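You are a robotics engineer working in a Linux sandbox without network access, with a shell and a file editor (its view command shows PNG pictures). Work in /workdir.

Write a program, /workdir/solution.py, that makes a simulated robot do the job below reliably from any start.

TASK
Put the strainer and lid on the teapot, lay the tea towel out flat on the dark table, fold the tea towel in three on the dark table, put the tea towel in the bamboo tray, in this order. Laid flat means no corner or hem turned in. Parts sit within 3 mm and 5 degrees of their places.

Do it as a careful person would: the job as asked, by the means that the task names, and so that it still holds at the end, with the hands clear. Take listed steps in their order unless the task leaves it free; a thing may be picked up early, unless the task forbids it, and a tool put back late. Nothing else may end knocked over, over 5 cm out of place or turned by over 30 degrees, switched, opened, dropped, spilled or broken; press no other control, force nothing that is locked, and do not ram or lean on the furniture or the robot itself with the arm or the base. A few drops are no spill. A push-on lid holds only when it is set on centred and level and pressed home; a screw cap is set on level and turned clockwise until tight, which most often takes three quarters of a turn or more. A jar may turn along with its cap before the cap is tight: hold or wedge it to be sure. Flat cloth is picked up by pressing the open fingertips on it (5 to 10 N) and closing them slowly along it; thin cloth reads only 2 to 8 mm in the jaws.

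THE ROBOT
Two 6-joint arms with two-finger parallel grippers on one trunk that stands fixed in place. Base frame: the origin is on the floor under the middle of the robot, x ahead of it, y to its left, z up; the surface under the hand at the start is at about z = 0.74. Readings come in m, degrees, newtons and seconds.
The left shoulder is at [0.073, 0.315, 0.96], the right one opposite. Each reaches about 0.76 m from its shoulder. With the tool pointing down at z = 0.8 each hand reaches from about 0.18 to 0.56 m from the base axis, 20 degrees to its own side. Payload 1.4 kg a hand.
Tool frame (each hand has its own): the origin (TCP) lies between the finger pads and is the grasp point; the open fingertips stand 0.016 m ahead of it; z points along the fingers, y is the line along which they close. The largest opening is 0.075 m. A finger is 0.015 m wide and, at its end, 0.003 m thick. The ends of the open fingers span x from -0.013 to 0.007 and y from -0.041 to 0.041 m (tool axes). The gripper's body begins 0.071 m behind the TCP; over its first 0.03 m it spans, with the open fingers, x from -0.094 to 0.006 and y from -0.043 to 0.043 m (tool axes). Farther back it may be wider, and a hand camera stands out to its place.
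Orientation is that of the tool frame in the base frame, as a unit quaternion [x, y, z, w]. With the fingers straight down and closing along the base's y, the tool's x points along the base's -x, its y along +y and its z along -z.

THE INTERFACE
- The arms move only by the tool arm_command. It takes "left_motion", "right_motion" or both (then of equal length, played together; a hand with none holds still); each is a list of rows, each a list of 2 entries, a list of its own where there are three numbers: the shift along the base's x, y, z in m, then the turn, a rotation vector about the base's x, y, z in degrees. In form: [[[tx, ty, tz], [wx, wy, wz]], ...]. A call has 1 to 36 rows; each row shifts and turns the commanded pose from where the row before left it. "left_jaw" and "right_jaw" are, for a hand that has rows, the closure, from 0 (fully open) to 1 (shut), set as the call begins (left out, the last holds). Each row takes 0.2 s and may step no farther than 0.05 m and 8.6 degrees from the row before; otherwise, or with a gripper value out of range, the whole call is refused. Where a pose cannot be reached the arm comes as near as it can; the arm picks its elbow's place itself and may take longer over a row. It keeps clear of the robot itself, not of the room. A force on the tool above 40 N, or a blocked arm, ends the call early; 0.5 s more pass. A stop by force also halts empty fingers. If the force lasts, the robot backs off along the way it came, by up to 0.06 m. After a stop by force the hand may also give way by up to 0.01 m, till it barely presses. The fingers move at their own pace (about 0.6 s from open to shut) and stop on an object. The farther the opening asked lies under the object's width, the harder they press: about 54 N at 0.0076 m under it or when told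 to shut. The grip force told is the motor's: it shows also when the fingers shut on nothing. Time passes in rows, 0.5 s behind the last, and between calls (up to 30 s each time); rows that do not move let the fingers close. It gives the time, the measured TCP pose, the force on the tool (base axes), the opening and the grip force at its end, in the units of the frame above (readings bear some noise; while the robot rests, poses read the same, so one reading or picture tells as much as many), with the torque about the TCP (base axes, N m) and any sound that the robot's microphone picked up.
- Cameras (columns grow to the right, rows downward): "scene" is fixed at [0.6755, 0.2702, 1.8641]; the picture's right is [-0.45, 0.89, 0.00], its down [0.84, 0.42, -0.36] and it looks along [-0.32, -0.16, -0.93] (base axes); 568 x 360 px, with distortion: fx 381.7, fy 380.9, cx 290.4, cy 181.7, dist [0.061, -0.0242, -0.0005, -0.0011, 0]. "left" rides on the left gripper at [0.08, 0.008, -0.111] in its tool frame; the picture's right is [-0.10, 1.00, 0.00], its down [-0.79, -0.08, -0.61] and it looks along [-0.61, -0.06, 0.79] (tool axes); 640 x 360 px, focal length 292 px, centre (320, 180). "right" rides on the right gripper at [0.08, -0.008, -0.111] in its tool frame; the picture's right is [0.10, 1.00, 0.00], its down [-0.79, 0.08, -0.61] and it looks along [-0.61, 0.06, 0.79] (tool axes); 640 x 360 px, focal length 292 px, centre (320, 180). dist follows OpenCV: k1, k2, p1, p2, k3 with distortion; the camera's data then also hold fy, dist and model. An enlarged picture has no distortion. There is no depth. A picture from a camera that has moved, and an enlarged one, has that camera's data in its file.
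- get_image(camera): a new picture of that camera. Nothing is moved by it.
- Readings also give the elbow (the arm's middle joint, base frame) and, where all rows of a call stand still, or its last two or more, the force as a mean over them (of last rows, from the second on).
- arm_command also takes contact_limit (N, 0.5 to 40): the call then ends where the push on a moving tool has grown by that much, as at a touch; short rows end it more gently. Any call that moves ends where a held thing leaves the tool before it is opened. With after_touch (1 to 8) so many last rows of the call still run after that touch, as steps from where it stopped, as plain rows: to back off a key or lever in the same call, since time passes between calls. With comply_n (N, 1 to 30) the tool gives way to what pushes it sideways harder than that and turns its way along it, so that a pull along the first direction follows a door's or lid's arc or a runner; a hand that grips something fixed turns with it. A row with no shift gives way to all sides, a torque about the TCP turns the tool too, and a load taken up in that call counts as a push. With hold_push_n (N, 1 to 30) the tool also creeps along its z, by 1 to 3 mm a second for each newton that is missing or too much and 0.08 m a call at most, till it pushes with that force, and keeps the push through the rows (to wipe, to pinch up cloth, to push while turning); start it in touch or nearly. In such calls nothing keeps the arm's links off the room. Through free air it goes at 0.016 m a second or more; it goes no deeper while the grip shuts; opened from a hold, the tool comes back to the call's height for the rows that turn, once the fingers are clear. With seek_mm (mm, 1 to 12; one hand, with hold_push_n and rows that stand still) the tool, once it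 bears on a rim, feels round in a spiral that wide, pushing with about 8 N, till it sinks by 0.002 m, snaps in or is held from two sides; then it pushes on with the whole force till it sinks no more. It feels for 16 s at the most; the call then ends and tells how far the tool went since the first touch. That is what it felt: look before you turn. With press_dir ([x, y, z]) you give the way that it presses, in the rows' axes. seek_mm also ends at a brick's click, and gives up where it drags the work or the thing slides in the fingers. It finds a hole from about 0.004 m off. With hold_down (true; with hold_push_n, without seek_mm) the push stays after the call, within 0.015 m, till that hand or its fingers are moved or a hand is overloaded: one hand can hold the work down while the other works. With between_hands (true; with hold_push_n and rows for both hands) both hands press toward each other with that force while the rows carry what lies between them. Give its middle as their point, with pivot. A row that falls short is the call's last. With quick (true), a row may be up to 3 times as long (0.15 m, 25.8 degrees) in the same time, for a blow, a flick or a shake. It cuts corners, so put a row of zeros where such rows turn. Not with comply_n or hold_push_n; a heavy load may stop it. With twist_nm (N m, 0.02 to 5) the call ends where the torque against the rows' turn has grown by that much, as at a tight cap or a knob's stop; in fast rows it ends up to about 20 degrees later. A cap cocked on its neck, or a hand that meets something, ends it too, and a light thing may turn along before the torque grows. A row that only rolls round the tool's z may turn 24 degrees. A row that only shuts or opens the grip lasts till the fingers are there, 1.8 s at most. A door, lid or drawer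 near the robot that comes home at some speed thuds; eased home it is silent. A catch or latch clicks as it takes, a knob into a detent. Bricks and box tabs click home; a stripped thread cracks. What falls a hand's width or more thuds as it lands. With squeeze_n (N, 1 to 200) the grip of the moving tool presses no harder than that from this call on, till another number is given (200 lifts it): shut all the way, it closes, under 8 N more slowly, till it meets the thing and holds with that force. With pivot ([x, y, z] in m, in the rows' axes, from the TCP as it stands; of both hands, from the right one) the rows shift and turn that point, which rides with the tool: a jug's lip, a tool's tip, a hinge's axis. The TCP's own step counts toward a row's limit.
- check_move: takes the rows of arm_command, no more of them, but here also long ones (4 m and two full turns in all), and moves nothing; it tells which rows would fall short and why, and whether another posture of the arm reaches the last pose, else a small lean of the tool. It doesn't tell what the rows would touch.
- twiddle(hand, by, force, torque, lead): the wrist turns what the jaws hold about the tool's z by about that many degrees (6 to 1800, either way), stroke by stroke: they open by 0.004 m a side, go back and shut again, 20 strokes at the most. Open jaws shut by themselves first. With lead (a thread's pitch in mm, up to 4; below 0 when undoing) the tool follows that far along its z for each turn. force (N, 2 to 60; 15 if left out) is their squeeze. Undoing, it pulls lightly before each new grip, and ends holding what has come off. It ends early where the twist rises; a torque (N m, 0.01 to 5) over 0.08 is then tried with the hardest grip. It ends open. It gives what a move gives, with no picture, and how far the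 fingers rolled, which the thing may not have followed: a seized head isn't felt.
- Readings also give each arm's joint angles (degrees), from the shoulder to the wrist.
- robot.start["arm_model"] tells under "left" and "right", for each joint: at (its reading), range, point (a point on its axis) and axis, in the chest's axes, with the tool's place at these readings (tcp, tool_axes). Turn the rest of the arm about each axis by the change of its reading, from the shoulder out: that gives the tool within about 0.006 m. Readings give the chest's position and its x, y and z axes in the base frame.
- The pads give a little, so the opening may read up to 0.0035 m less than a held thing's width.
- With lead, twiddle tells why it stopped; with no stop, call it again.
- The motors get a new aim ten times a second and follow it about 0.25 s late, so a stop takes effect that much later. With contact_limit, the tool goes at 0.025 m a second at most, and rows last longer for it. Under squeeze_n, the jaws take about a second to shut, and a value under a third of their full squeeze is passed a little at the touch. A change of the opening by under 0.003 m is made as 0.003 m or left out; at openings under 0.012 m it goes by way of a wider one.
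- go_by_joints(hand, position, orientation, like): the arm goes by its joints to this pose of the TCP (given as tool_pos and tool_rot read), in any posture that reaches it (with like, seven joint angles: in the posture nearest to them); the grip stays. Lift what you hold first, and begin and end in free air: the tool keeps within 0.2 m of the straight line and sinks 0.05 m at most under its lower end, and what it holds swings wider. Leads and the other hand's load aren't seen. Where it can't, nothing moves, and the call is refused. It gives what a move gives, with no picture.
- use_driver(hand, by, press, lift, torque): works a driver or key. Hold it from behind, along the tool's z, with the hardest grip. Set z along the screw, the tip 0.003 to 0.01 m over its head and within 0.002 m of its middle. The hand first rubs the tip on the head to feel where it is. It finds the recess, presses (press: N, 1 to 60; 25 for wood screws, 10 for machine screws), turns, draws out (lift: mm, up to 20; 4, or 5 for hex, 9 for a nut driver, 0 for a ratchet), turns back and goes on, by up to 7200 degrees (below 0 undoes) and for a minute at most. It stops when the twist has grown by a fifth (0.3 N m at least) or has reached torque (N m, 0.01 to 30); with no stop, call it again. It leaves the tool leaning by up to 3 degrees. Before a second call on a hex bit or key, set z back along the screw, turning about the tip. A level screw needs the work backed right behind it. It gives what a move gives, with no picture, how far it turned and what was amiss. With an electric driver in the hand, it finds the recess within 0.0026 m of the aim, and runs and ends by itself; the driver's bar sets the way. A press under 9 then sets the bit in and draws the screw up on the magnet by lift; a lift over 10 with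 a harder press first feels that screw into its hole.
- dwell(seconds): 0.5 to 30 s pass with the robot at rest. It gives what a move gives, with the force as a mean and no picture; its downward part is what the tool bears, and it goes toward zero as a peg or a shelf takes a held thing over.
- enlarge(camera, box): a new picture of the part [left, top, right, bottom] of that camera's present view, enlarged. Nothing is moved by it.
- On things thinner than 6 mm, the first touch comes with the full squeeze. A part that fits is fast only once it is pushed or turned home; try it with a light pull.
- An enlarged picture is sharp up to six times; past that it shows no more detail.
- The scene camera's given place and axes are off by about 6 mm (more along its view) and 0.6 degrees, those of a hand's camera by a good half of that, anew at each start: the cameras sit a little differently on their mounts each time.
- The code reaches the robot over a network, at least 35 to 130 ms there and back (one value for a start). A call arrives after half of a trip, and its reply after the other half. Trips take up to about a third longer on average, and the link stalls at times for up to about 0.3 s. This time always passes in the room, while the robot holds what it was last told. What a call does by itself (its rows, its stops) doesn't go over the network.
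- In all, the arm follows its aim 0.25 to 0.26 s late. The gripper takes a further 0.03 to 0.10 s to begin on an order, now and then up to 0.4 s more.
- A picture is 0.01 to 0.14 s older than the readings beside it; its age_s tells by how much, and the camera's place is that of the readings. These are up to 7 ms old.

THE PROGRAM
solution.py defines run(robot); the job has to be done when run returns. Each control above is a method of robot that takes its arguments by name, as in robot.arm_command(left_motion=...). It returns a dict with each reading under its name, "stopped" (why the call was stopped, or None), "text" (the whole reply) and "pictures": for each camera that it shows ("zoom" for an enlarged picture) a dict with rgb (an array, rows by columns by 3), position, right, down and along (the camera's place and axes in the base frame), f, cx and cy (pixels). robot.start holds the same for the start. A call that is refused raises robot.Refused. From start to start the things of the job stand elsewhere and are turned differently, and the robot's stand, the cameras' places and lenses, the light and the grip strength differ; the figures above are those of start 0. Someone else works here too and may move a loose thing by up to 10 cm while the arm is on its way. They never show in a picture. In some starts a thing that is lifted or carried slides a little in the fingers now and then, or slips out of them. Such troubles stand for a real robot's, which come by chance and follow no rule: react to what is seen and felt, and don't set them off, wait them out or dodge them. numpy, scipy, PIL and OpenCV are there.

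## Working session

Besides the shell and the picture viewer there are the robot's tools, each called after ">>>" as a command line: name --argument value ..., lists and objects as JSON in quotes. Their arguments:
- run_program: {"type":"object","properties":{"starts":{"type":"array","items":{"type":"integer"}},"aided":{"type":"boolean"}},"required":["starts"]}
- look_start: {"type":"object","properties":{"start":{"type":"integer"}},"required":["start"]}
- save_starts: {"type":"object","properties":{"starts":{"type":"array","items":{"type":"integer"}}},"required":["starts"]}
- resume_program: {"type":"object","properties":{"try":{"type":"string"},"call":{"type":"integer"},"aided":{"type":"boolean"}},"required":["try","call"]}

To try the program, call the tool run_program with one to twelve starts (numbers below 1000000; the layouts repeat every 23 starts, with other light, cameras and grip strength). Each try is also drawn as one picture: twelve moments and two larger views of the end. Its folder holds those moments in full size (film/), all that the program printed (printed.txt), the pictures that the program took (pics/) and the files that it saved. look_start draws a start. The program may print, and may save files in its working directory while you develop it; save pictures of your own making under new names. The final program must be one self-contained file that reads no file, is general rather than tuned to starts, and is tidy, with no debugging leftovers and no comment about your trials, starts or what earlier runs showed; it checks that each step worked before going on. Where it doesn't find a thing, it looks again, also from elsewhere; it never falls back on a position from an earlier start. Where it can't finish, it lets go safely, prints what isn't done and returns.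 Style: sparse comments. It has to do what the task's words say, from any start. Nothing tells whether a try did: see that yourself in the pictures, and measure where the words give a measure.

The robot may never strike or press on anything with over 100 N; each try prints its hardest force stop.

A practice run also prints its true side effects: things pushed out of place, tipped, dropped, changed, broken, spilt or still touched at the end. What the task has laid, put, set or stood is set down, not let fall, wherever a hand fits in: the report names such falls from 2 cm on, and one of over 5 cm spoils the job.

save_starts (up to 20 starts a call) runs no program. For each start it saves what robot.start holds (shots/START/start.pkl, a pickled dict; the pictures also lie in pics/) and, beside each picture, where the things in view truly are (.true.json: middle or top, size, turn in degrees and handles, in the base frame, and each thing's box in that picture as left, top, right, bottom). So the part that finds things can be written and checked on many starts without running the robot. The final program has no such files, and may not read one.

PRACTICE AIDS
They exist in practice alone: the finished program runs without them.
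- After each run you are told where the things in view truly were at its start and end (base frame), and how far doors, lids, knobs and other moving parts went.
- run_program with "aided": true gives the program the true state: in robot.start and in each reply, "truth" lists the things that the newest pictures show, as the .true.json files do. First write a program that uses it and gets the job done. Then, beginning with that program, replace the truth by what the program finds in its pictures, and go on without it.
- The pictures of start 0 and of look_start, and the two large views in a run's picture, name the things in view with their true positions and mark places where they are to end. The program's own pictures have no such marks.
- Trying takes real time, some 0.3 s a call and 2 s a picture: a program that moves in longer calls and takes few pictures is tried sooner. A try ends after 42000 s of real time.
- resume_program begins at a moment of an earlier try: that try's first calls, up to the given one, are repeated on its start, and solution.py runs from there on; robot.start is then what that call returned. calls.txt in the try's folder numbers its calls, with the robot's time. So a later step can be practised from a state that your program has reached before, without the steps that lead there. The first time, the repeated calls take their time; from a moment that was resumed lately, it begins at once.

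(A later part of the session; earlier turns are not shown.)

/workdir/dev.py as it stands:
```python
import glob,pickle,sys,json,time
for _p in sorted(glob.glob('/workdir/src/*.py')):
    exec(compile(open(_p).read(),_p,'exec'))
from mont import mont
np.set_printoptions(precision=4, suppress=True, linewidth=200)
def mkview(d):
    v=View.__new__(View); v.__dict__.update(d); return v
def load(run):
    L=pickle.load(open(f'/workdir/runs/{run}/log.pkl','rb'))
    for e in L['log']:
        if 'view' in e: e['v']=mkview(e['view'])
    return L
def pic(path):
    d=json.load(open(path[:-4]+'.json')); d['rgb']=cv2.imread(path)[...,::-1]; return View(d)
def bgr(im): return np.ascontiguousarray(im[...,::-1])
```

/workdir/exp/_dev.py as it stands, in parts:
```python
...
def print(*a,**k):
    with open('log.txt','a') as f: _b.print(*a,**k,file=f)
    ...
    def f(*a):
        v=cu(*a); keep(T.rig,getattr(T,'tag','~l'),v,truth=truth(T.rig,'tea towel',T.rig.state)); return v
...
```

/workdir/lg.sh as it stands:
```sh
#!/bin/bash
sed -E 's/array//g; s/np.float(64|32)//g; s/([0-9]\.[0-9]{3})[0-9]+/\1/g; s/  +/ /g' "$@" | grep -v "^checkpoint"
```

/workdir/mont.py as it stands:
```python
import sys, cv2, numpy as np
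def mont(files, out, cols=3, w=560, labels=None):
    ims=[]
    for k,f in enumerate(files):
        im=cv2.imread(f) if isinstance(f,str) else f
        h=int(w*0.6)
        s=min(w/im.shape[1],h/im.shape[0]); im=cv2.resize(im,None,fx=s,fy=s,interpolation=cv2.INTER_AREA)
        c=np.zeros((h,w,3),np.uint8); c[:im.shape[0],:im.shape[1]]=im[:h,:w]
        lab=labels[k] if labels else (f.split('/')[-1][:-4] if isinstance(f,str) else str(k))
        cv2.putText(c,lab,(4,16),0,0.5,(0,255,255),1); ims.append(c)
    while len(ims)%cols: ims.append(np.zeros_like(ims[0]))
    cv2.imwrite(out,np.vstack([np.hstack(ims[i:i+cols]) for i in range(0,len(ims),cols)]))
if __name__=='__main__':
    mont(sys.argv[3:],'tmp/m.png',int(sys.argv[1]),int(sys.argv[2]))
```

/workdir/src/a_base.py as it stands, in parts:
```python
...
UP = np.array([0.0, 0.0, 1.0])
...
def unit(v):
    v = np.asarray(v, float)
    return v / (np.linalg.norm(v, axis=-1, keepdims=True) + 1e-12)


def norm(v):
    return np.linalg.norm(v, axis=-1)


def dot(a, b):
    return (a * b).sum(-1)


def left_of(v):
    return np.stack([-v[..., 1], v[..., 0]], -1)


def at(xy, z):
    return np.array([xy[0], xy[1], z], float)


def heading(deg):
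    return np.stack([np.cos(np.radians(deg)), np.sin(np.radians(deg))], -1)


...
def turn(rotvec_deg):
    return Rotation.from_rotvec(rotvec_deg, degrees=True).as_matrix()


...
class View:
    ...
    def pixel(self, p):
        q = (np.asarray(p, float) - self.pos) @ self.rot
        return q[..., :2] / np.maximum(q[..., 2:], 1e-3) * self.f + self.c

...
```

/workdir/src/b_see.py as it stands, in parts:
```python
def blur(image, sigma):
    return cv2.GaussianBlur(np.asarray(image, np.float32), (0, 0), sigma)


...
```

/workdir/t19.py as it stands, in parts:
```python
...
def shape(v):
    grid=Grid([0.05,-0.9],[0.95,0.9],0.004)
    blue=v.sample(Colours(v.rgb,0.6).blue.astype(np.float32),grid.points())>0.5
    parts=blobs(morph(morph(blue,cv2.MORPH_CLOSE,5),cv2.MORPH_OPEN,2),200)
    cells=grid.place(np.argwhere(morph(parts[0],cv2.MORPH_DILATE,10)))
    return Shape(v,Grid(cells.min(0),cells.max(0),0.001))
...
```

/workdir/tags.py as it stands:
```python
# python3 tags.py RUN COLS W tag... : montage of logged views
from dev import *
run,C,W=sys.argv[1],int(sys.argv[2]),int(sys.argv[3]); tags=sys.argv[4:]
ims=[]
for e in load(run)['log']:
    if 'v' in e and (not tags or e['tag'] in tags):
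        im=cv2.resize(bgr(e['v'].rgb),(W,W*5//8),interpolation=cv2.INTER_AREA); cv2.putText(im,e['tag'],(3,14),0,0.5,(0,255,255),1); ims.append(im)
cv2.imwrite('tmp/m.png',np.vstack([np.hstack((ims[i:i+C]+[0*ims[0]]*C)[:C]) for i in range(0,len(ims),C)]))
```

>>> run_program --starts '[0,1,19,14]' --aided true

```text
start 0: the program ran to its end; ended at 120 s after 99 calls; force stops 0; side effects: none; picture: runs/017_start0/film.png
truly, at the start (base frame, m): teapot middle [0.397, 0.52, 0.778], turned 62.0 degrees; tea strainer middle [0.283, 0.29, 0.77], turned -4.0 degrees; teapot lid middle [0.353, 0.19, 0.757], turned -62.0 degrees; tea towel middle [0.385, -0.03, 0.76], its own corners [[0.403, 0.072, 0.741], [0.347, 0.009, 0.741], [0.399, -0.177, 0.741], [0.389, -0.053, 0.796]], 18% lying open; dark table top [0.485, 0.05, 0.74], turned -90.0 degrees; towel tray top [0.41, -0.31, 0.746], turned -90.0 degrees; bamboo tray middle [0.41, -0.31, 0.751], turned -90.0 degrees
truly, at the end (base frame, m): teapot middle [0.397, 0.52, 0.778], turned 62.0 degrees; tea strainer middle [0.397, 0.522, 0.796], turned 28.0 degrees; teapot lid middle [0.397, 0.523, 0.836], turned -7.0 degrees; tea towel middle [0.385, -0.03, 0.76], its own corners [[0.403, 0.072, 0.741], [0.347, 0.009, 0.741], [0.399, -0.177, 0.741], [0.389, -0.053, 0.796]], 18% lying open; dark table top [0.485, 0.05, 0.74], turned -90.0 degrees; towel tray top [0.41, -0.31, 0.746], turned -90.0 degrees; bamboo tray middle [0.41, -0.31, 0.751], turned -90.0 degrees

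start 1: the program ran to its end; ended at 105 s after 97 calls; force stops 0; side effects: none; picture: runs/017_start1/film.png
truly, at the start (base frame, m): teapot middle [0.631, 0.135, 0.778], turned -13.0 degrees; tea strainer middle [0.478, 0.173, 0.77], turned -76.0 degrees; teapot lid middle [0.316, 0.149, 0.757], turned -171.0 degrees; tea towel middle [0.547, -0.109, 0.762], its own corners [[0.523, 0.007, 0.741], [0.498, -0.094, 0.741], [0.626, -0.219, 0.741], [0.519, -0.168, 0.767]], 17% lying open; dark table top [0.535, -0.1, 0.74], turned -90.0 degrees; towel tray top [0.46, -0.46, 0.746], turned -90.0 degrees; bamboo tray middle [0.46, -0.46, 0.751], turned -90.0 degrees
truly, at the end (base frame, m): teapot middle [0.634, 0.135, 0.778], turned -13.0 degrees; tea strainer middle [0.636, 0.135, 0.796], turned -89.0 degrees; teapot lid middle [0.636, 0.136, 0.836], turned -139.0 degrees; tea towel middle [0.547, -0.109, 0.762], its own corners [[0.523, 0.007, 0.741], [0.498, -0.094, 0.741], [0.626, -0.219, 0.741], [0.519, -0.168, 0.767]], 17% lying open; towel tray top [0.46, -0.46, 0.746], turned -90.0 degrees; bamboo tray middle [0.46, -0.46, 0.751], turned -90.0 degrees

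start 19: the program ran to its end; ended at 119 s after 97 calls; force stops 0; side effects: none; picture: runs/017_start19/film.png
truly, at the start (base frame, m): teapot middle [0.418, 0.429, 0.778], turned 109.0 degrees; tea strainer middle [0.273, 0.386, 0.77], turned -90.0 degrees; teapot lid middle [0.207, 0.267, 0.757], turned -14.0 degrees; tea towel middle [0.484, 0.036, 0.76], its own corners [[0.416, 0.13, 0.741], [0.422, 0.039, 0.741], [0.595, -0.034, 0.741], [0.469, -0.028, 0.758]], 18% lying open; dark table top [0.485, 0.0, 0.74], turned -90.0 degrees; towel tray top [0.41, -0.36, 0.746], turned -90.0 degrees; bamboo tray middle [0.41, -0.36, 0.751], turned -90.0 degrees
truly, at the end (base frame, m): teapot middle [0.417, 0.429, 0.778], turned 107.0 degrees; tea strainer middle [0.416, 0.428, 0.796], turned -105.0 degrees; teapot lid middle [0.228, 0.189, 0.757], turned -9.0 degrees; tea towel middle [0.484, 0.036, 0.76], its own corners [[0.416, 0.13, 0.741], [0.422, 0.039, 0.741], [0.595, -0.034, 0.741], [0.469, -0.028, 0.758]], 18% lying open; dark table top [0.485, 0.0, 0.74], turned -90.0 degrees; towel tray top [0.41, -0.36, 0.746], turned -90.0 degrees; bamboo tray middle [0.41, -0.36, 0.751], turned -90.0 degrees

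start 14: the program ran to its end; ended at 68 s after 59 calls; force stops 1, the hardest at 40 N; side effects: teapot is still touched; picture: runs/017_start14/film.png
truly, at the start (base frame, m): teapot middle [0.555, 0.221, 0.778], turned -72.0 degrees; tea strainer middle [0.245, 0.259, 0.77], turned -109.0 degrees; teapot lid middle [0.337, 0.241, 0.757], turned -179.0 degrees; tea towel middle [0.46, -0.1, 0.762], its own corners [[0.409, 0.012, 0.741], [0.386, -0.07, 0.741], [0.541, -0.212, 0.741], [0.446, -0.167, 0.754]], 19% lying open; dark table top [0.535, -0.05, 0.74], turned -90.0 degrees; towel tray top [0.46, -0.41, 0.746], turned -90.0 degrees; bamboo tray middle [0.46, -0.41, 0.751], turned -90.0 degrees
truly, at the end (base frame, m): teapot middle [0.373, 0.222, 0.791], turned 36.0 degrees; tea strainer middle [0.304, 0.32, 0.77], turned -108.0 degrees; teapot lid middle [0.278, 0.258, 0.757], turned -180.0 degrees; tea towel middle [0.46, -0.1, 0.762], its own corners [[0.409, 0.012, 0.741], [0.386, -0.07, 0.741], [0.541, -0.212, 0.741], [0.446, -0.167, 0.754]], 19% lying open; dark table top [0.535, -0.05, 0.74], turned -90.0 degrees; towel tray top [0.46, -0.41, 0.746], turned -90.0 degrees; bamboo tray middle [0.46, -0.41, 0.751], turned -90.0 degrees
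```

```bash
cd /workdir; ./lg.sh runs/017_start0/log.txt | cut -c1-330 | grep -v "^[a-z_]*_\(tool\|wrist\|ft\|gripper\|joint\|elbow\|mean\)\|^t:"; echo ------; ./lg.sh runs/017_start14/log.txt | cut -c1-330| grep -v "^[a-z_]*_\(tool\|wrist\|ft\|gripper\|joint\|elbow\|mean\)\|^t:"; python3 tags.py 017_start0 4 400 strainerA strainerB strainerD strainerEw strainerE strainerF strainerG strainerH lidA lidB lidD sidez lidE lidF lidG lidH
```

```text
room 0.204 (([ 0.429, -0.310]), ([0.999, 0.012]), ([0.183, 0.116])) [0.407 0.512]
parts {'strainer': ([0.296, 0.284, 0.8 ]), 'lid': ([0.367, 0.186, 0.775 ])} 0.204
strainer lean 0 2.932e-05 2.522e-05 0 35
 trim [-0.3 -0.1 1. ] [-0.2 -0.2 -0. ] [ 0. -1. 1.]
 trim [-0.2 -0.2 1. ] [-0. -0.2 -0. ] [-0. -1. 0.]
 trim [ 0.3 -0.4 0.6] [-0. -0.3 -0. ] [ 2. -1. -3.]
 SHUT l z=0.788 F=-3 lean=0 open=75 w=56.9 
[grip] t=31.5 real=168 | l: [0.296 0.285 0.804] F=[ 0. -0. 0.] w=56.9 gf=20.7
 truth grip ('apot', [0.397, 0.52, 0.778], 0) ('iner', [0.283, 0.293, 0.77], 0) (' lid', [0.353, 0.19, 0.757], 0)
 truth lift ('apot', [0.397, 0.52, 0.778], 0) ('iner', [0.282, 0.294, 0.868], 0) (' lid', [0.353, 0.19, 0.757], 0)
 trim [0.8 0.7 2.9] [ 0.3 -0.2 -0.1] [6. 2. 2.]
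 trim [ 1.2 -0.2 0.8] [ 0.5 -0.3 -0.1] [-2. -2. -2.]
 trim [ 0.2 -1.5 1. ] [ 0. 0. -0.1] [11. 6. 1.]
 trim [0.3 0.1 0.7] [-0. -0.2 0.1] [3. 2. 0.]
 truth over ('apot', [0.397, 0.52, 0.778], 0) ('iner', [0.397, 0.52, 0.855], 0) (' lid', [0.353, 0.19, 0.757], 0)
[seek] t=61.8 real=379 | l: [0.406 0.518 0.827] F=[-0. -0. 5.] w=56.8 gf=26.4
 truth seek ('apot', [0.397, 0.52, 0.778], 0) ('iner', [0.396, 0.522, 0.796], 1) (' lid', [0.353, 0.19, 0.757], 0)
 truth end ('apot', [0.397, 0.52, 0.778], 0) ('iner', [0.396, 0.521, 0.796], 0) (' lid', [0.353, 0.19, 0.757], 0)
lid lean 0 4.403e-05 1.352e-05 -20 35
 trim [-1.5 0.5 0.5] [-0.1 0.4 0.3] [-3. 2. 2.]
 trim [ 0.3 -0.2 1.6] [-0.1 -0.2 -0.2] [-4. 2. -0.]
 trim [0.6 1. 0.2] [-0.1 -0.3 -0.1] [-2. 2. -0.]
 trim [-0.8 -0.2 0.6] [ 0.2 0. -0.1] [ 7. -4. -2.]
 SHUT l z=0.759 F=-0 lean=0 open=75 w=16.6 
[grip] t=77.3 real=453 | l: [0.366 0.186 0.775] F=[-1. 0. -0.] w=16.6 gf=21.3
 truth grip ('apot', [0.397, 0.52, 0.778], 0) ('iner', [0.396, 0.521, 0.796], 0) (' lid', [0.354, 0.192, 0.758], 0)
 truth lift ('apot', [0.397, 0.52, 0.778], 0) ('iner', [0.396, 0.521, 0.796], 0) (' lid', [0.354, 0.192, 0.854], 0)
 trim [-0.1 -2. -1. ] [ 0.1 0.1 -0.3] [1. 0. 1.]
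 trim [ 2. -0.4 2.4] [ 0.3 -0.2 -0.1] [2. 1. 0.]
 trim [-0.7 -1.2 0.2] [0.1 0.1 0.1] [4. 2. 1.]
 trim [-0.2 0. 1.3] [ 0.1 -0.1 -0. ] [-1. -0. 0.]
 truth over ('apot', [0.397, 0.52, 0.778], 0) ('iner', [0.396, 0.521, 0.796], 0) (' lid', [0.398, 0.523, 0.855], 0)
[seek] t=116.1 real=702 | l: [0.41 0.513 0.849] F=[-1. -0. 9.] w=16.6 gf=21.5
 truth seek ('apot', [0.397, 0.52, 0.778], 0) ('iner', [0.398, 0.522, 0.796], 0) (' lid', [0.399, 0.523, 0.836], 0)
 truth end ('apot', [0.397, 0.52, 0.778], 0) ('iner', [0.397, 0.522, 0.796], 0) (' lid', [0.397, 0.523, 0.836], 0)
------
room 0.24 (([ 0.462, -0.401]), ([ 1., -0.]), ([0.188, 0.121])) [0.556 0.230]
parts {'strainer': ([0.248, 0.27 , 0.8 ]), 'lid': ([0.337, 0.252, 0.775 ])} 0.24
strainer lean -12 1.369e-07 0.268 -10 -120
 trim [ 0.3 -0.5 -0.5] [ 0.1 0.1 -0. ] [-1. -1. 1.]
 SHUT l z=0.790 F=1 lean=12 open=75 w=0.0 
[grip] t=31.5 real=162 | l: [0.249 0.27 0.804] F=[-0. -0. 0.] w=0.0 gf=4.2
 truth grip ('apot', [0.555, 0.221, 0.778], 0) ('iner', [0.304, 0.32, 0.77], 0) (' lid', [0.337, 0.241, 0.757], 0)
 truth lift ('apot', [0.555, 0.221, 0.778], 0) ('iner', [0.304, 0.32, 0.77], 0) (' lid', [0.337, 0.241, 0.757], 0)
 trim [1.3 1.1 3.4] [ 0.1 -0.2 -0.1] [-12. 5. -2.]
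 trim [0.5 1.1 1.5] [-0.1 -0.1 0.1] [-2. 1. -2.]
 trim [-0.7 1.3 -1.4] [-0.1 0.2 0.2] [-2. 0. -1.]
 trim [-0.1 -0.1 -0.4] [-0.2 -0.1 0.2] [-6. 2. -2.]
 truth over ('apot', [0.555, 0.221, 0.778], 0) ('iner', [0.304, 0.32, 0.77], 0) (' lid', [0.337, 0.241, 0.757], 0)
[seek] t=54.2 real=273 | l: [0.559 0.229 0.819] F=[ 2. -1. 3.] w=0.0 gf=4.3
 truth seek ('apot', [0.555, 0.221, 0.778], 0) ('iner', [0.304, 0.32, 0.77], 0) (' lid', [0.337, 0.241, 0.757], 0)
 truth end ('apot', [0.545, 0.22, 0.79], 1) ('iner', [0.304, 0.32, 0.77], 0) (' lid', [0.337, 0.241, 0.757], 0)
lid lean 20 4.069e-07 0.000 -10 -10
 trim [-68.3 23.6 -46.6] [ 4.2 15.9 1.9] [-1. -2. 16.]
Traceback (most recent call last):
 File "solution.py", line 1227, in run
 try: f(robot)
 ~^^^^^^^
 File "solution.py", line 1269, in run
 rig.move({h:[(tcp(c,Ra),Ra)]},step=.02); trim(rig,h,tcp(c,Ra),Ra); zoom(rig,h,name+'B',[c])
 ~~~~^^^^^^^^^^^^^^^^^^^^
 File "solution.py", line 1248, in trim
 rig.send({h:[(e,w)]})
 ~~~~~~~~^^^^^^^^^^^^^
 File "solution.py", line 497, in send
 reply = self.call("arm_command", **args, **options)
 File "solution.py", line 1177, in _counted
 t0=self.state['t']; r=_call(self,name,**a)
 ~~~~~^^^^^^^^^^^^^^^
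 File "solution.py", line 397, in call
 reply = getattr(self.robot, name)(**args)
Refused: row 1 steps farther than a row can; nothing moved
```

View /workdir/tmp/m.png

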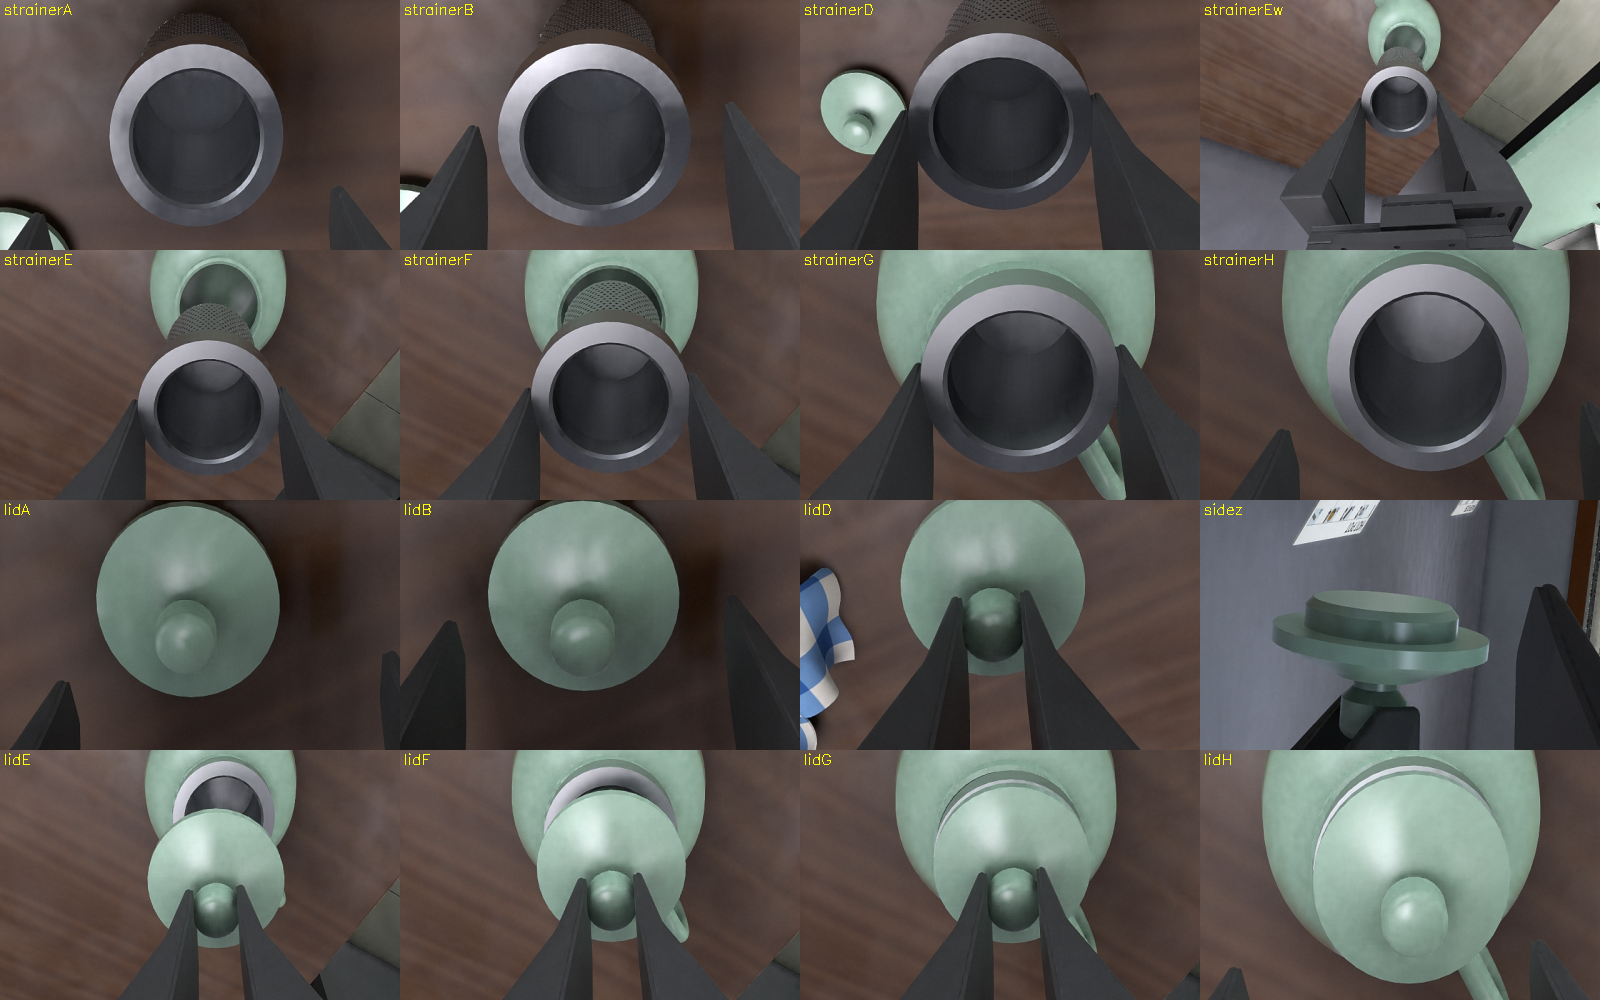

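```bash
cd /workdir && ./lg.sh runs/017_start1/log.txt | cut -c1-200 | grep -v "^[a-z_]*_\(tool\|wrist\|ft\|gripper\|joint\|elbow\|mean\)\|^t:" | grep -v trim;  ./lg.sh runs/017_start19/log.txt | cut -c1-200 | grep "lean\|truth"; python3 tags.py 017_start1 4 360 strainerA strainerB strainerEw strainerE strainerF strainerG strainerH lidA lidE lidF lidG lidH
```

```text
room 0.244 (([ 0.465, -0.459]), ([1., 0.]), ([0.187, 0.117])) [0.635 0.132]
parts {'strainer': ([0.484, 0.172, 0.8 ]), 'lid': ([0.321, 0.149, 0.775 ])} 0.244
strainer lean 38 3.812e-05 7.080e-05 -20 -20
 SHUT l z=0.790 F=-2 lean=38 open=75 w=57.2 
[grip] t=31.5 real=169 | l: [0.478 0.175 0.801] F=[-1. 0. -0.] w=57.2 gf=22.0
 truth grip ('apot', [0.631, 0.135, 0.778], 0) ('iner', [0.478, 0.173, 0.77], 0) (' lid', [0.316, 0.149, 0.757], 0)
 truth lift ('apot', [0.631, 0.135, 0.778], 0) ('iner', [0.476, 0.174, 0.864], 1) (' lid', [0.316, 0.149, 0.757], 0)
 truth over ('apot', [0.631, 0.135, 0.778], 0) ('iner', [0.631, 0.134, 0.856], 0) (' lid', [0.316, 0.149, 0.757], 0)
[seek] t=53.0 real=306 | l: [0.636 0.136 0.83 ] F=[ 1. -0. 4.] w=57.2 gf=22.7
 truth seek ('apot', [0.633, 0.135, 0.779], 2) ('iner', [0.637, 0.135, 0.8], 2) (' lid', [0.316, 0.149, 0.757], 0)
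 truth end ('apot', [0.633, 0.135, 0.778], 0) ('iner', [0.633, 0.136, 0.796], 0) (' lid', [0.316, 0.149, 0.757], 0)
lid lean 38 0.017 5.737e-05 -55 -20
 SHUT l z=0.762 F=-5 lean=38 open=75 w=16.8 
[grip] t=66.8 real=373 | l: [0.319 0.154 0.775] F=[ 0. 0. -1.] w=16.8 gf=23.2
 truth grip ('apot', [0.633, 0.135, 0.778], 0) ('iner', [0.633, 0.136, 0.796], 0) (' lid', [0.317, 0.15, 0.758], 0)
 truth lift ('apot', [0.633, 0.135, 0.778], 0) ('iner', [0.633, 0.136, 0.796], 0) (' lid', [0.314, 0.149, 0.853], 0)
 truth over ('apot', [0.633, 0.135, 0.778], 0) ('iner', [0.633, 0.136, 0.796], 0) (' lid', [0.629, 0.135, 0.853], 0)
[seek] t=102.4 real=637 | l: [0.634 0.139 0.849] F=[-1. 0. 8.] w=16.8 gf=23.5
 truth seek ('apot', [0.634, 0.135, 0.778], 0) ('iner', [0.635, 0.134, 0.796], 0) (' lid', [0.635, 0.135, 0.837], 0)
 truth end ('apot', [0.634, 0.135, 0.778], 0) ('iner', [0.636, 0.135, 0.796], 0) (' lid', [0.636, 0.136, 0.836], 0)
strainer lean 0 1.251e-05 4.597e-05 25 20
 SHUT l z=0.788 F=-4 lean=0 open=75 w=56.7 
 truth grip ('apot', [0.418, 0.429, 0.778], 0) ('iner', [0.273, 0.385, 0.77], 1) (' lid', [0.207, 0.267, 0.757], 0)
 truth lift ('apot', [0.418, 0.429, 0.778], 0) ('iner', [0.274, 0.385, 0.868], 1) (' lid', [0.207, 0.267, 0.757], 0)
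 truth over ('apot', [0.418, 0.429, 0.778], 0) ('iner', [0.416, 0.43, 0.855], 1) (' lid', [0.207, 0.267, 0.757], 0)
 truth seek ('apot', [0.418, 0.429, 0.778], 0) ('iner', [0.418, 0.429, 0.797], 2) (' lid', [0.207, 0.267, 0.757], 0)
 truth end ('apot', [0.419, 0.429, 0.778], 0) ('iner', [0.418, 0.428, 0.796], 0) (' lid', [0.207, 0.267, 0.757], 0)
lid lean -24 0.349 0.055 0 85
 SHUT l z=0.761 F=-1 lean=24 open=74 w=0.0 
 truth grip ('apot', [0.419, 0.429, 0.778], 0) ('iner', [0.418, 0.428, 0.796], 0) (' lid', [0.228, 0.189, 0.757], 0)
 truth lift ('apot', [0.419, 0.429, 0.778], 0) ('iner', [0.418, 0.428, 0.796], 0) (' lid', [0.228, 0.189, 0.757], 0)
 truth over ('apot', [0.419, 0.429, 0.778], 0) ('iner', [0.418, 0.428, 0.796], 0) (' lid', [0.228, 0.189, 0.757], 0)
 truth seek ('apot', [0.419, 0.429, 0.778], 0) ('iner', [0.418, 0.427, 0.796], 0) (' lid', [0.228, 0.189, 0.757], 0)
 truth end ('apot', [0.417, 0.429, 0.778], 0) ('iner', [0.416, 0.428, 0.796], 0) (' lid', [0.228, 0.189, 0.757], 0)
```

View /workdir/tmp/m.png

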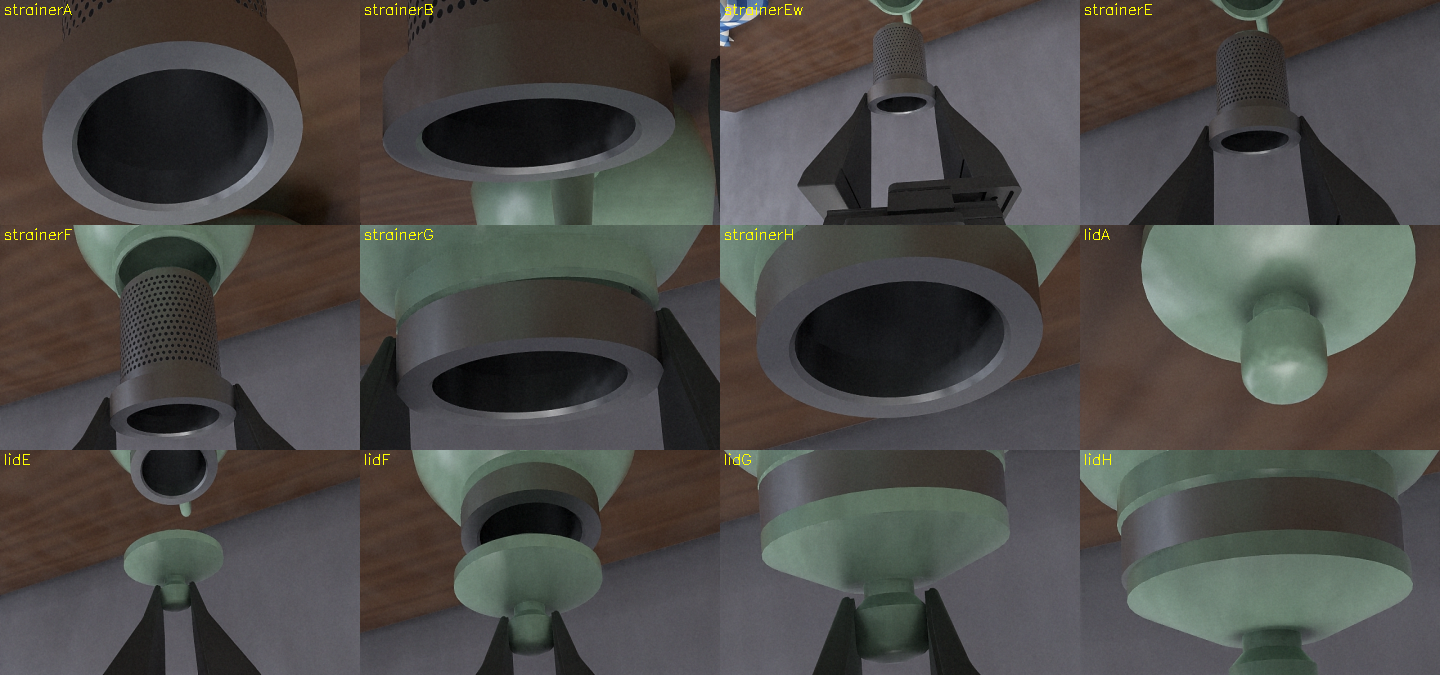

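```bash
cd /workdir
cat > src/e_round.py <<'EOF'


class Round:
    """A round thing, known by its circular edges as (radius, height over the plane of the first)."""

    def __init__(self, edges, hull):
        self.edges, self.hull = np.array(edges), np.array(hull)

    @staticmethod
    def rings(circles, middle, axis, count=72):
        """Points on the circles, and the outward direction at each."""
        a = unit(np.cross(axis, [0.6, 0.8, 0.01]))
        out = np.tile(heading(np.arange(count) * 360 / count) @ [a, np.cross(axis, a)], (len(circles), 1))
        radius, height = np.repeat(circles, count, 0).T
        return middle + out * radius[:, None] + axis * height[:, None], out

    def cover(self, view, middle, axis):
        """The pixels that the thing hides."""
        mask = np.zeros(view.rgb.shape[:2], np.uint8)
        px = view.pixel(self.rings(self.hull + [0.001, 0], middle, axis)[0])
        return cv2.fillConvexPoly(mask, cv2.convexHull(px.round().astype(np.int32)), 1) > 0

    @staticmethod
    def slopes(view, sigma):
        r, g, b = np.log(blur(view.rgb, sigma) + 8).transpose(2, 0, 1)
        return np.array([np.dot([1j, 1], np.stack(np.gradient(c), -2)) for c in (g, 2 * (r - b), 3 * g - 1.5 * (r + b))]) * sigma

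    def search(self, view, middle, axis, reach, shown):
        """The place near a guess where most edges of the picture run along the circles."""
        slopes = self.slopes(view, max(1, 0.0006 * view.f[0] / norm(middle - view.pos)))
        edges = np.pad((slopes ** 2).sum(0) / ((abs(slopes) ** 2).sum(0) + 0.03 ** 2) * shown, 1)
        points, out = self.rings(self.edges, middle, axis, 36)
        along = (view.pixel(points + 0.001 * np.cross(axis, out)) - view.pixel(points)) @ [1, 1j]
        span = np.arange(-reach, reach + 1e-4, 0.001)
        shifts = np.array(list(itertools.product(span, span, np.arange(-0.004, 0.0041, 0.001))))
        u, v = np.moveaxis(np.clip(view.pixel(points + shifts[:, None]) + 1.5, 0, np.array(edges.shape[::-1]) - 1).astype(int), -1, 0)
        return middle + shifts[(edges[v, u] @ -(abs(along) / along) ** 2).real.argmax()]

    def find(self, view, middle, axis=UP, reach=0.01, play=0.3, hidden=None):
        """The thing's middle and axis, which may differ from the given one by about play degrees; None if it isn't there."""
        shown = np.pad(np.ones(np.array(view.rgb.shape[:2]) - 6), 3) * (1 if hidden is None else ~hidden)
        start = self.search(view, middle, axis, reach, shown)
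        slopes = self.slopes(view, 1.2)
        v = np.zeros(5)

        def pose(v):
            return start + v[:3] / 1000, turn([v[3], v[4], 0]) @ axis

        def read(image, px):
            return ndimage.map_coordinates(image, [px[..., 1], px[..., 0]], order=1)

        for width in (0.0012, 0.0008, 0.0005, 0.0003):
            points, out = self.rings(self.edges, *pose(v))
            px = view.pixel(points)
            normal = unit(left_of(view.pixel(points + 0.001 * np.cross(pose(v)[1], out)) - px))
            scale = view.f[0] / norm(start - view.pos)
            steps = np.linspace(-2, 2, 41) * max(width * scale, 1)
            line = px[:, None] + normal[:, None] * steps[:, None]
            rise = norm(np.stack([(read(s, line) * (normal @ [1, -1j])[:, None]).real for s in slopes], -1))
            peak = np.pad((rise[:, 1:-1] > rise[:, :-2]) & (rise[:, 1:-1] >= rise[:, 2:]), ((0, 0), (1, 1)))
            worth = peak * np.minimum(rise, 0.1) * np.exp(-np.linspace(-2, 2, 41) ** 2 / 2)
            used = (worth.max(1) > 0.008) & (read(shown, px) > 0.99)
            found = line[np.arange(len(px)), worth.argmax(1)]

            def residual(v):
                gaps = dot(view.pixel(self.rings(self.edges, *pose(v))[0]) - found, normal)[used] / scale / 0.00015
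                return np.r_[gaps, (pose(v)[0][2] - middle[2]) / 0.003, v[3:] / play]

            fit = optimize.least_squares(residual, v, loss="soft_l1")
            v = fit.x
        hits = (abs(fit.fun[:-3]) < 1).sum()
        self.debug = hits, (read(shown, px) > 0.99).sum(), found[used], fit.fun[:-3], used
        return pose(v) if hits > max(20, 0.5 * (read(shown, px) > 0.99).sum()) else None
EOF
cat > t22.py <<'EOF'
from dev import *
# radial profiles: strongest edges vs radius for the strainer
L=load('017_start0')['log']; E={e['tag']:e for e in L}
S=Round([(.029,0)],[(.029,0)])
for tag,g in (('strainerA',[.296,.284,.8]),('strainerB',[.296,.284,.8]),('strainerH',[.407,.513,.826]),('lidA',[.367,.186,.7515]),('strainerE',[.407,.512,.816])):
    v=E[tag]['v']; t=time.time()
    if tag=='strainerE': S=Round([(.025,0)],[(.029,0)])
    r=S.find(v,np.array(g),play=3); print(tag,r,S.debug[:2],round(time.time()-t,2))
    if r is None: continue
    sl=S.slopes(v,1.)
    for h in (0,-.001,-.0015):
        rs=np.arange(.019,.032,.0002); pr=[]
        for q in rs:
            p,o=S.rings(np.array([(q,h)]),*r); px=v.pixel(p); pr.append(np.median(ndimage.map_coordinates(norm(abs(sl).transpose(1,2,0)),[px[:,1],px[:,0]],order=1)))
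        pr=np.array(pr); print('  h',h,[(round(rs[k]*1000,1),round(float(pr[k]),3)) for k in range(1,len(rs)-1) if pr[k]>pr[k-1] and pr[k]>pr[k+1] and pr[k]>.015])
EOF
python3 t22.py | ./lg.sh
```

```text
strainerA (([0.295, 0.283, 0.798]), ([-0.001, 0.000, 1. ])) (np.int64(72), np.int64(72)) 0.15
 h 0 [((19.8), 0.019), ((20.8), 0.082), ((22.6), 0.197), ((29.0), 0.257), ((30.6), 0.016), ((31.2), 0.016)]
 h -0.001 [((19.8), 0.019), ((21.4), 0.14), ((22.4), 0.059), ((29.0), 0.192), ((29.4), 0.15), ((30.8), 0.018)]
 h -0.001 [((19.8), 0.02), ((21.4), 0.133), ((22.4), 0.04), ((22.8), 0.024), ((23.2), 0.026), ((28.8), 0.093), ((29.6), 0.125), ((31.6), 0.016)]
strainerB (([0.294, 0.283 , 0.798 ]), ([-0.001, -0.000, 1. ])) (np.int64(72), np.int64(72)) 0.11
 h 0 [((19.4), 0.02), ((20.6), 0.04), ((21.6), 0.026), ((22.6), 0.213), ((29.0), 0.231)]
 h -0.001 [((19.2), 0.02), ((19.8), 0.019), ((21.4), 0.146), ((22.4), 0.029), ((23.0), 0.029), ((29.4), 0.12)]
 h -0.001 [((19.2), 0.02), ((20.0), 0.02), ((21.4), 0.155), ((23.2), 0.021), ((28.8), 0.043), ((29.8), 0.067)]
strainerH (([0.403, 0.515, 0.823]), ([-0.003, -0.003, 1. ])) (np.int64(72), np.int64(72)) 0.1
 h 0 [((19.4), 0.019), ((20.4), 0.029), ((21.0), 0.056), ((21.6), 0.04), ((22.6), 0.226), ((29.0), 0.171), ((30.6), 0.016)]
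 h -0.001 [((19.4), 0.02), ((21.4), 0.2), ((22.6), 0.049), ((29.2), 0.103), ((30.2), 0.017), ((31.0), 0.02)]
 h -0.001 [((19.2), 0.02), ((19.8), 0.021), ((21.4), 0.237), ((22.4), 0.03), ((23.0), 0.021), ((28.8), 0.036), ((29.6), 0.088), ((30.4), 0.023)]
lidA (([0.366 , 0.184, 0.749]), ([0.003, 0.000, 1. ])) (np.int64(70), np.int64(72)) 0.09
 h 0 [((29.0), 0.361), ((30.4), 0.026), ((30.8), 0.025), ((31.4), 0.023)]
 h -0.001 [((28.8), 0.199), ((29.4), 0.28), ((31.0), 0.023), ((31.4), 0.023)]
 h -0.001 [((28.8), 0.11), ((29.6), 0.269), ((31.6), 0.021)]
strainerE (([0.403, 0.512 , 0.817]), ([0.037, 0.056, 0.997])) (np.int64(39), np.int64(72)) 0.1
 h 0 [((20.2), 0.025), ((21.4), 0.022), ((22.8), 0.018), ((25.0), 0.18), ((26.6), 0.051), ((28.2), 0.038)]
 h -0.001 [((19.2), 0.025), ((20.4), 0.025), ((20.8), 0.024), ((21.8), 0.021), ((25.0), 0.171), ((28.0), 0.042)]
 h -0.001 [((19.2), 0.027), ((19.6), 0.026), ((20.6), 0.025), ((21.0), 0.024), ((21.4), 0.02), ((25.0), 0.155), ((25.8), 0.064), ((27.8), 0.042)]
```

```bash
cd /workdir && cat > t23.py <<'EOF'
from dev import *
S=Round([(.029,0),(.0226,0),(.0214,-.0012)],[(.029,0),(.029,-.01),(.023,-.06)])
D=Round([(.029,0)],[(.029,0),(.029,-.004),(.021,-.0115),(.009,.024)])
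ims=[]
def show(v,R,tag):
    im=bgr(v.rgb).copy()
    for p,g in zip(R.debug[2],R.debug[3]): cv2.circle(im,tuple((p*8).round().astype(int)),14,(0,255,0) if abs(g)<1 else (0,0,255),-1,cv2.LINE_AA,3)
    cv2.putText(im,tag,(3,20),0,.7,(0,255,255),1); ims.append(cv2.resize(im,(400,225),interpolation=cv2.INTER_AREA))
for run,pot in (('017_start0',[.407,.512]),('017_start1',[.635,.132]),('017_start19',[.411,.45])):
    E={e['tag']:e for e in load(run)['log']}; print(run)
    def f(R,tag,g,**k):
        v=E[tag]['v']; r=R.find(v,np.array(g),**k); print('  ',tag,r and ((r[0]*1000).round(1),np.degrees(r[1][:2]).round(1)),int(R.debug[0]),int(R.debug[1])); return r
    def held(R,tag,dz):
        p,rot=E[tag]['pose']; r=f(R,tag,p+.009*rot[:,2]+dz*UP,play=3); 
        if r: print('        in hand',((r[0]-p)@rot*1000).round(1),np.degrees(r[1]@rot).round(1))
        return r
    held(S,'strainerD',.004)
    for tag in ('strainerE','strainerF'):
        r=held(S,tag,.004)
        if tag[-1]=='F': show(E[tag]['v'],S,tag)
        for rad in (.025,.0255):
            M=Round([(rad,0)],[(rad,0)]); f(M,tag,at(pot,.816),hidden=S.cover(E[tag]['v'],*r))
        if tag[-1]=='F': show(E[tag]['v'],M,tag)
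    held(S,'strainerG',.004); f(S,'strainerH',at(pot,.826),play=3)
    if '19' in run: continue
    held(D,'lidD',-.0155)
    for tag in ('lidE','lidF'):
        r=held(D,tag,-.0155)
        if tag[-1]=='F': show(E[tag]['v'],D,tag)
        f(S,tag,at(pot,.826),hidden=r and D.cover(E[tag]['v'],*r))
        if tag[-1]=='F': show(E[tag]['v'],S,tag)
    f(D,'lidH',at(pot,.83),play=3); show(E['lidH']['v'],D,'lidH')
ims+=[0*ims[0]]*(-len(ims)%4)
cv2.imwrite('tmp/m.png',np.vstack([np.hstack(ims[i:i+4]) for i in range(0,len(ims),4)]))
EOF
python3 t23.py | ./lg.sh
```

```text
017_start0
 strainerD (([294.2, 287.2, 896.3]), ([ 0.2, -0. ])) 187 216
 in hand [0.6 0.9 6.7] [ -0.1 -0.2 -57.3]
 strainerE (([410.2, 509.7, 924.1]), ([-0.2, -0.3])) 167 216
 in hand [1.6 0.5 7.4] [ 0. -0.3 -57.3]
 strainerE (([403.3, 512.1, 817.6]), ([0.3, 3.2])) 29 42
 strainerE (([404.5, 512.9, 813.2]), ([0.2, 3. ])) 30 42
 strainerF (([405.9, 511.8, 882.2]), ([ 0.2, -0.5])) 182 216
 in hand [1.5 0.2 6.1] [ 0.3 -0.4 -57.3]
 strainerF None 15 33
 strainerF None 16 33
 strainerG (([404.1, 517.9, 822.1]), ([-0.1, 0.2])) 195 216
 in hand [1.4 1.4 5. ] [ -0.1 -0. -57.3]
 strainerH (([403.4, 515.8, 823.1]), ([-0.1, -0.1])) 203 216
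 lidD (([365.5, 186.6, 846. ]), ([-1.8, 1.4])) 43 61
 in hand [ 0.3 0.5 26. ] [ 2.7 0.7 -57.2]
 lidE (([406.5, 509. , 890.7]), ([-0.2, 0.2])) 51 72
 in hand [ 0.1 2.5 24.8] [ -0.4 0.6 -57.3]
 lidE (([403.9, 512.6, 823.2]), ([-0.8, 0.3])) 67 105
 lidF (([406.9, 512.8, 846. ]), ([-0.4, 0.6])) 57 72
 in hand [ 0.7 0.6 25.6] [ 0.2 0.7 -57.3]
 lidF None 9 84
 lidH (([406.3, 512.2, 826.9]), ([-2.2, -1.4])) 52 72
017_start1
 strainerD (([483.2, 173.2, 893.2]), ([ 0.2, -0.1])) 189 216
 in hand [-3.1 -0.8 5.5] [-34.6 -0.1 -45.7]
 strainerE None 54 216Traceback (most recent call last):
  File "/workdir/t23.py", line 22, in <module>
    M=Round([(rad,0)],[(rad,0)]); f(M,tag,at(pot,.816),hidden=S.cover(E[tag]['v'],*r))
                                                              ~~~~~~~^^^^^^^^^^^^^^^^
TypeError: Value after * must be an iterable, not NoneType
```

View /workdir/tmp/m.png

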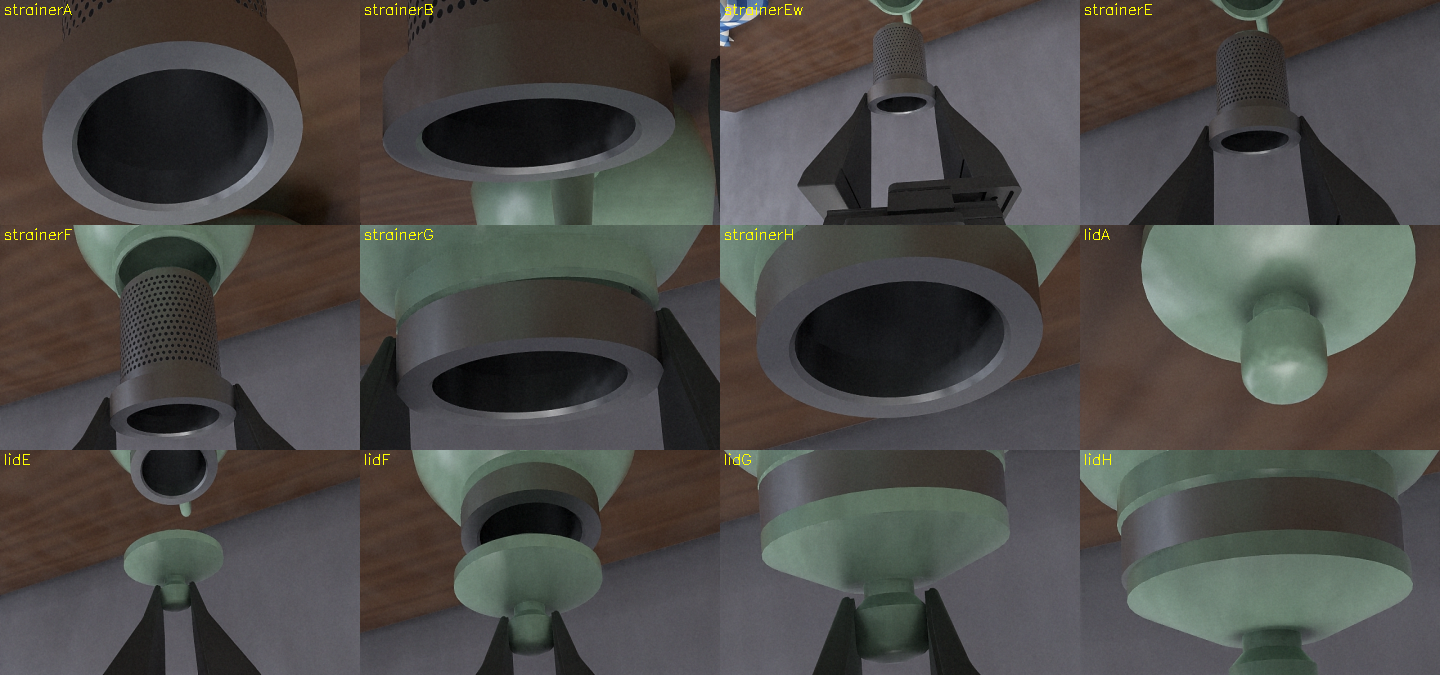

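```bash
cd /workdir && python3 - <<'EOF'
s=open('src/e_round.py').read()
s=s.replace('''return np.r_[gaps, (pose''','''return np.r_[gaps / (1 + gaps ** 2) ** 0.25, (pose''').replace('residual, v, loss="soft_l1")','residual, v)').replace("abs(fit.fun[:-3]) < 1)","abs(fit.fun[:-3]) < 1)")
open('src/e_round.py','w').write(s)
s=open('t23.py').read()
s=s.replace("hidden=S.cover(E[tag]['v'],*r)","hidden=r and S.cover(E[tag]['v'],*r)").replace("if tag[-1]=='F': show","if tag[-1] in sys.argv[1]: show").replace("(.025,.0255)","(.0255,)")
open('t23.py','w').write(s)
EOF
python3 t23.py EF | ./lg.sh
```

```text
017_start0
 strainerD (([294.2, 287.2, 896.3]), ([ 0.3, -0. ])) 202 216
 in hand [0.6 0.9 6.7] [ -0.1 -0.2 -57.3]
 strainerE (([410.2, 509.7, 924.1]), ([-0.1, -0.3])) 192 216
 in hand [1.6 0.5 7.4] [ -0. -0.3 -57.3]
 strainerE (([404.4, 512.9, 814.6]), ([-0. , 0.2])) 31 41
 strainerF (([405.9, 511.7, 882.3]), ([ 0.2, -0.5])) 199 216
 in hand [1.5 0.2 6.1] [ 0.3 -0.4 -57.3]
 strainerF None 18 32
 strainerG (([404.1, 517.9, 822.2]), ([-0.1, 0.2])) 206 216
 in hand [1.4 1.4 5. ] [ -0.2 -0. -57.3]
 strainerH (([403.4, 515.8, 823.1]), ([-0.1, -0.2])) 214 216
 lidD (([365.5, 186.6, 846. ]), ([-1.6, 1.2])) 44 61
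 in hand [ 0.3 0.5 25.9] [ 2.5 0.6 -57.2]
 lidE (([406.5, 509. , 890.6]), ([-0.2, 0.1])) 58 72
 in hand [ 0.1 2.5 24.9] [ -0.4 0.5 -57.3]
 lidE (([403.9, 512.6, 823. ]), ([-0.2, 0.2])) 78 105
 lidF (([406.9, 512.8, 846. ]), ([-0.3, 0.5])) 58 72
 in hand [ 0.7 0.6 25.6] [ 0.2 0.6 -57.3]
 lidF None 18 83
 lidH (([406.3, 512.2, 826.9]), ([-2.3, -1.4])) 60 72
017_start1
 strainerD (([483.1, 173.3, 893.2]), ([ 0.3, -0.1])) 197 216
 in hand [-3. -0.8 5.4] [-34.6 -0.1 -45.7]
 strainerE None 73 216
 strainerE None 14 30
 strainerF None 94 216
 strainerF (([632.1, 136. , 819. ]), ([0.5, 0.4])) 41 72
 strainerG (([643. , 133.8, 826.4]), ([-0.9, -0.9])) 140 216
 in hand [-3.6 0.8 7.2] [-36.3 -0.8 -44.3]
 strainerH (([637.9, 135.8, 824.2]), ([-0.4, 0.1])) 200 216
 lidD (([319.5, 150.9, 846.1]), ([ 0.5, -0.1])) 35 39
 in hand [12.9 -0.1 21.3] [-35.4 0.2 -45.1]
 lidE (([632.4, 133.1, 887.6]), ([ 0.1, -0. ])) 58 72
 in hand [13.2 1.8 20.7] [-35.4 0.1 -45. ]
 lidE None 74 155
 lidF (([633.7, 135.2, 845.1]), ([-0.1, 0.1])) 65 72
 in hand [13.5 0.7 20.9] [-35.3 0.1 -45.1]
 lidF (([637.8, 136. , 823.9]), ([-0.2, 0.3])) 90 114
 lidH (([641.5, 136. , 830.3]), ([-0.7, 0.2])) 63 72
017_start19
 strainerD (([265.8, 403.6, 899.7]), ([ 0.9, -0.6])) 201 216
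 in hand [2.9 0.3 1.6] [ -0.3 -0.9 -57.3]
 strainerE (([407.4, 449.2, 927.4]), ([-0.2, -0.5])) 166 216
 in hand [1.7 0.2 2.2] [ 0.3 -0.6 -57.3]
 strainerE (([409.1, 448.2, 818.8]), ([0. , 0.2])) 32 39
 strainerF (([408. , 448.4, 886.2]), ([ 0.3, -0.9])) 176 216
 in hand [2.9 0.5 2.3] [ 0.2 -0.9 -57.3]
 strainerF None 16 32
 strainerG (([410.4, 445.9, 825.8]), ([ 0.1, -1.7])) 202 216
 in hand [2.8 0.5 1.6] [ 0.7 0.5 -57.3]
 strainerH (([409.3, 446.1, 827.1]), ([-0.4, 0. ])) 212 216
```

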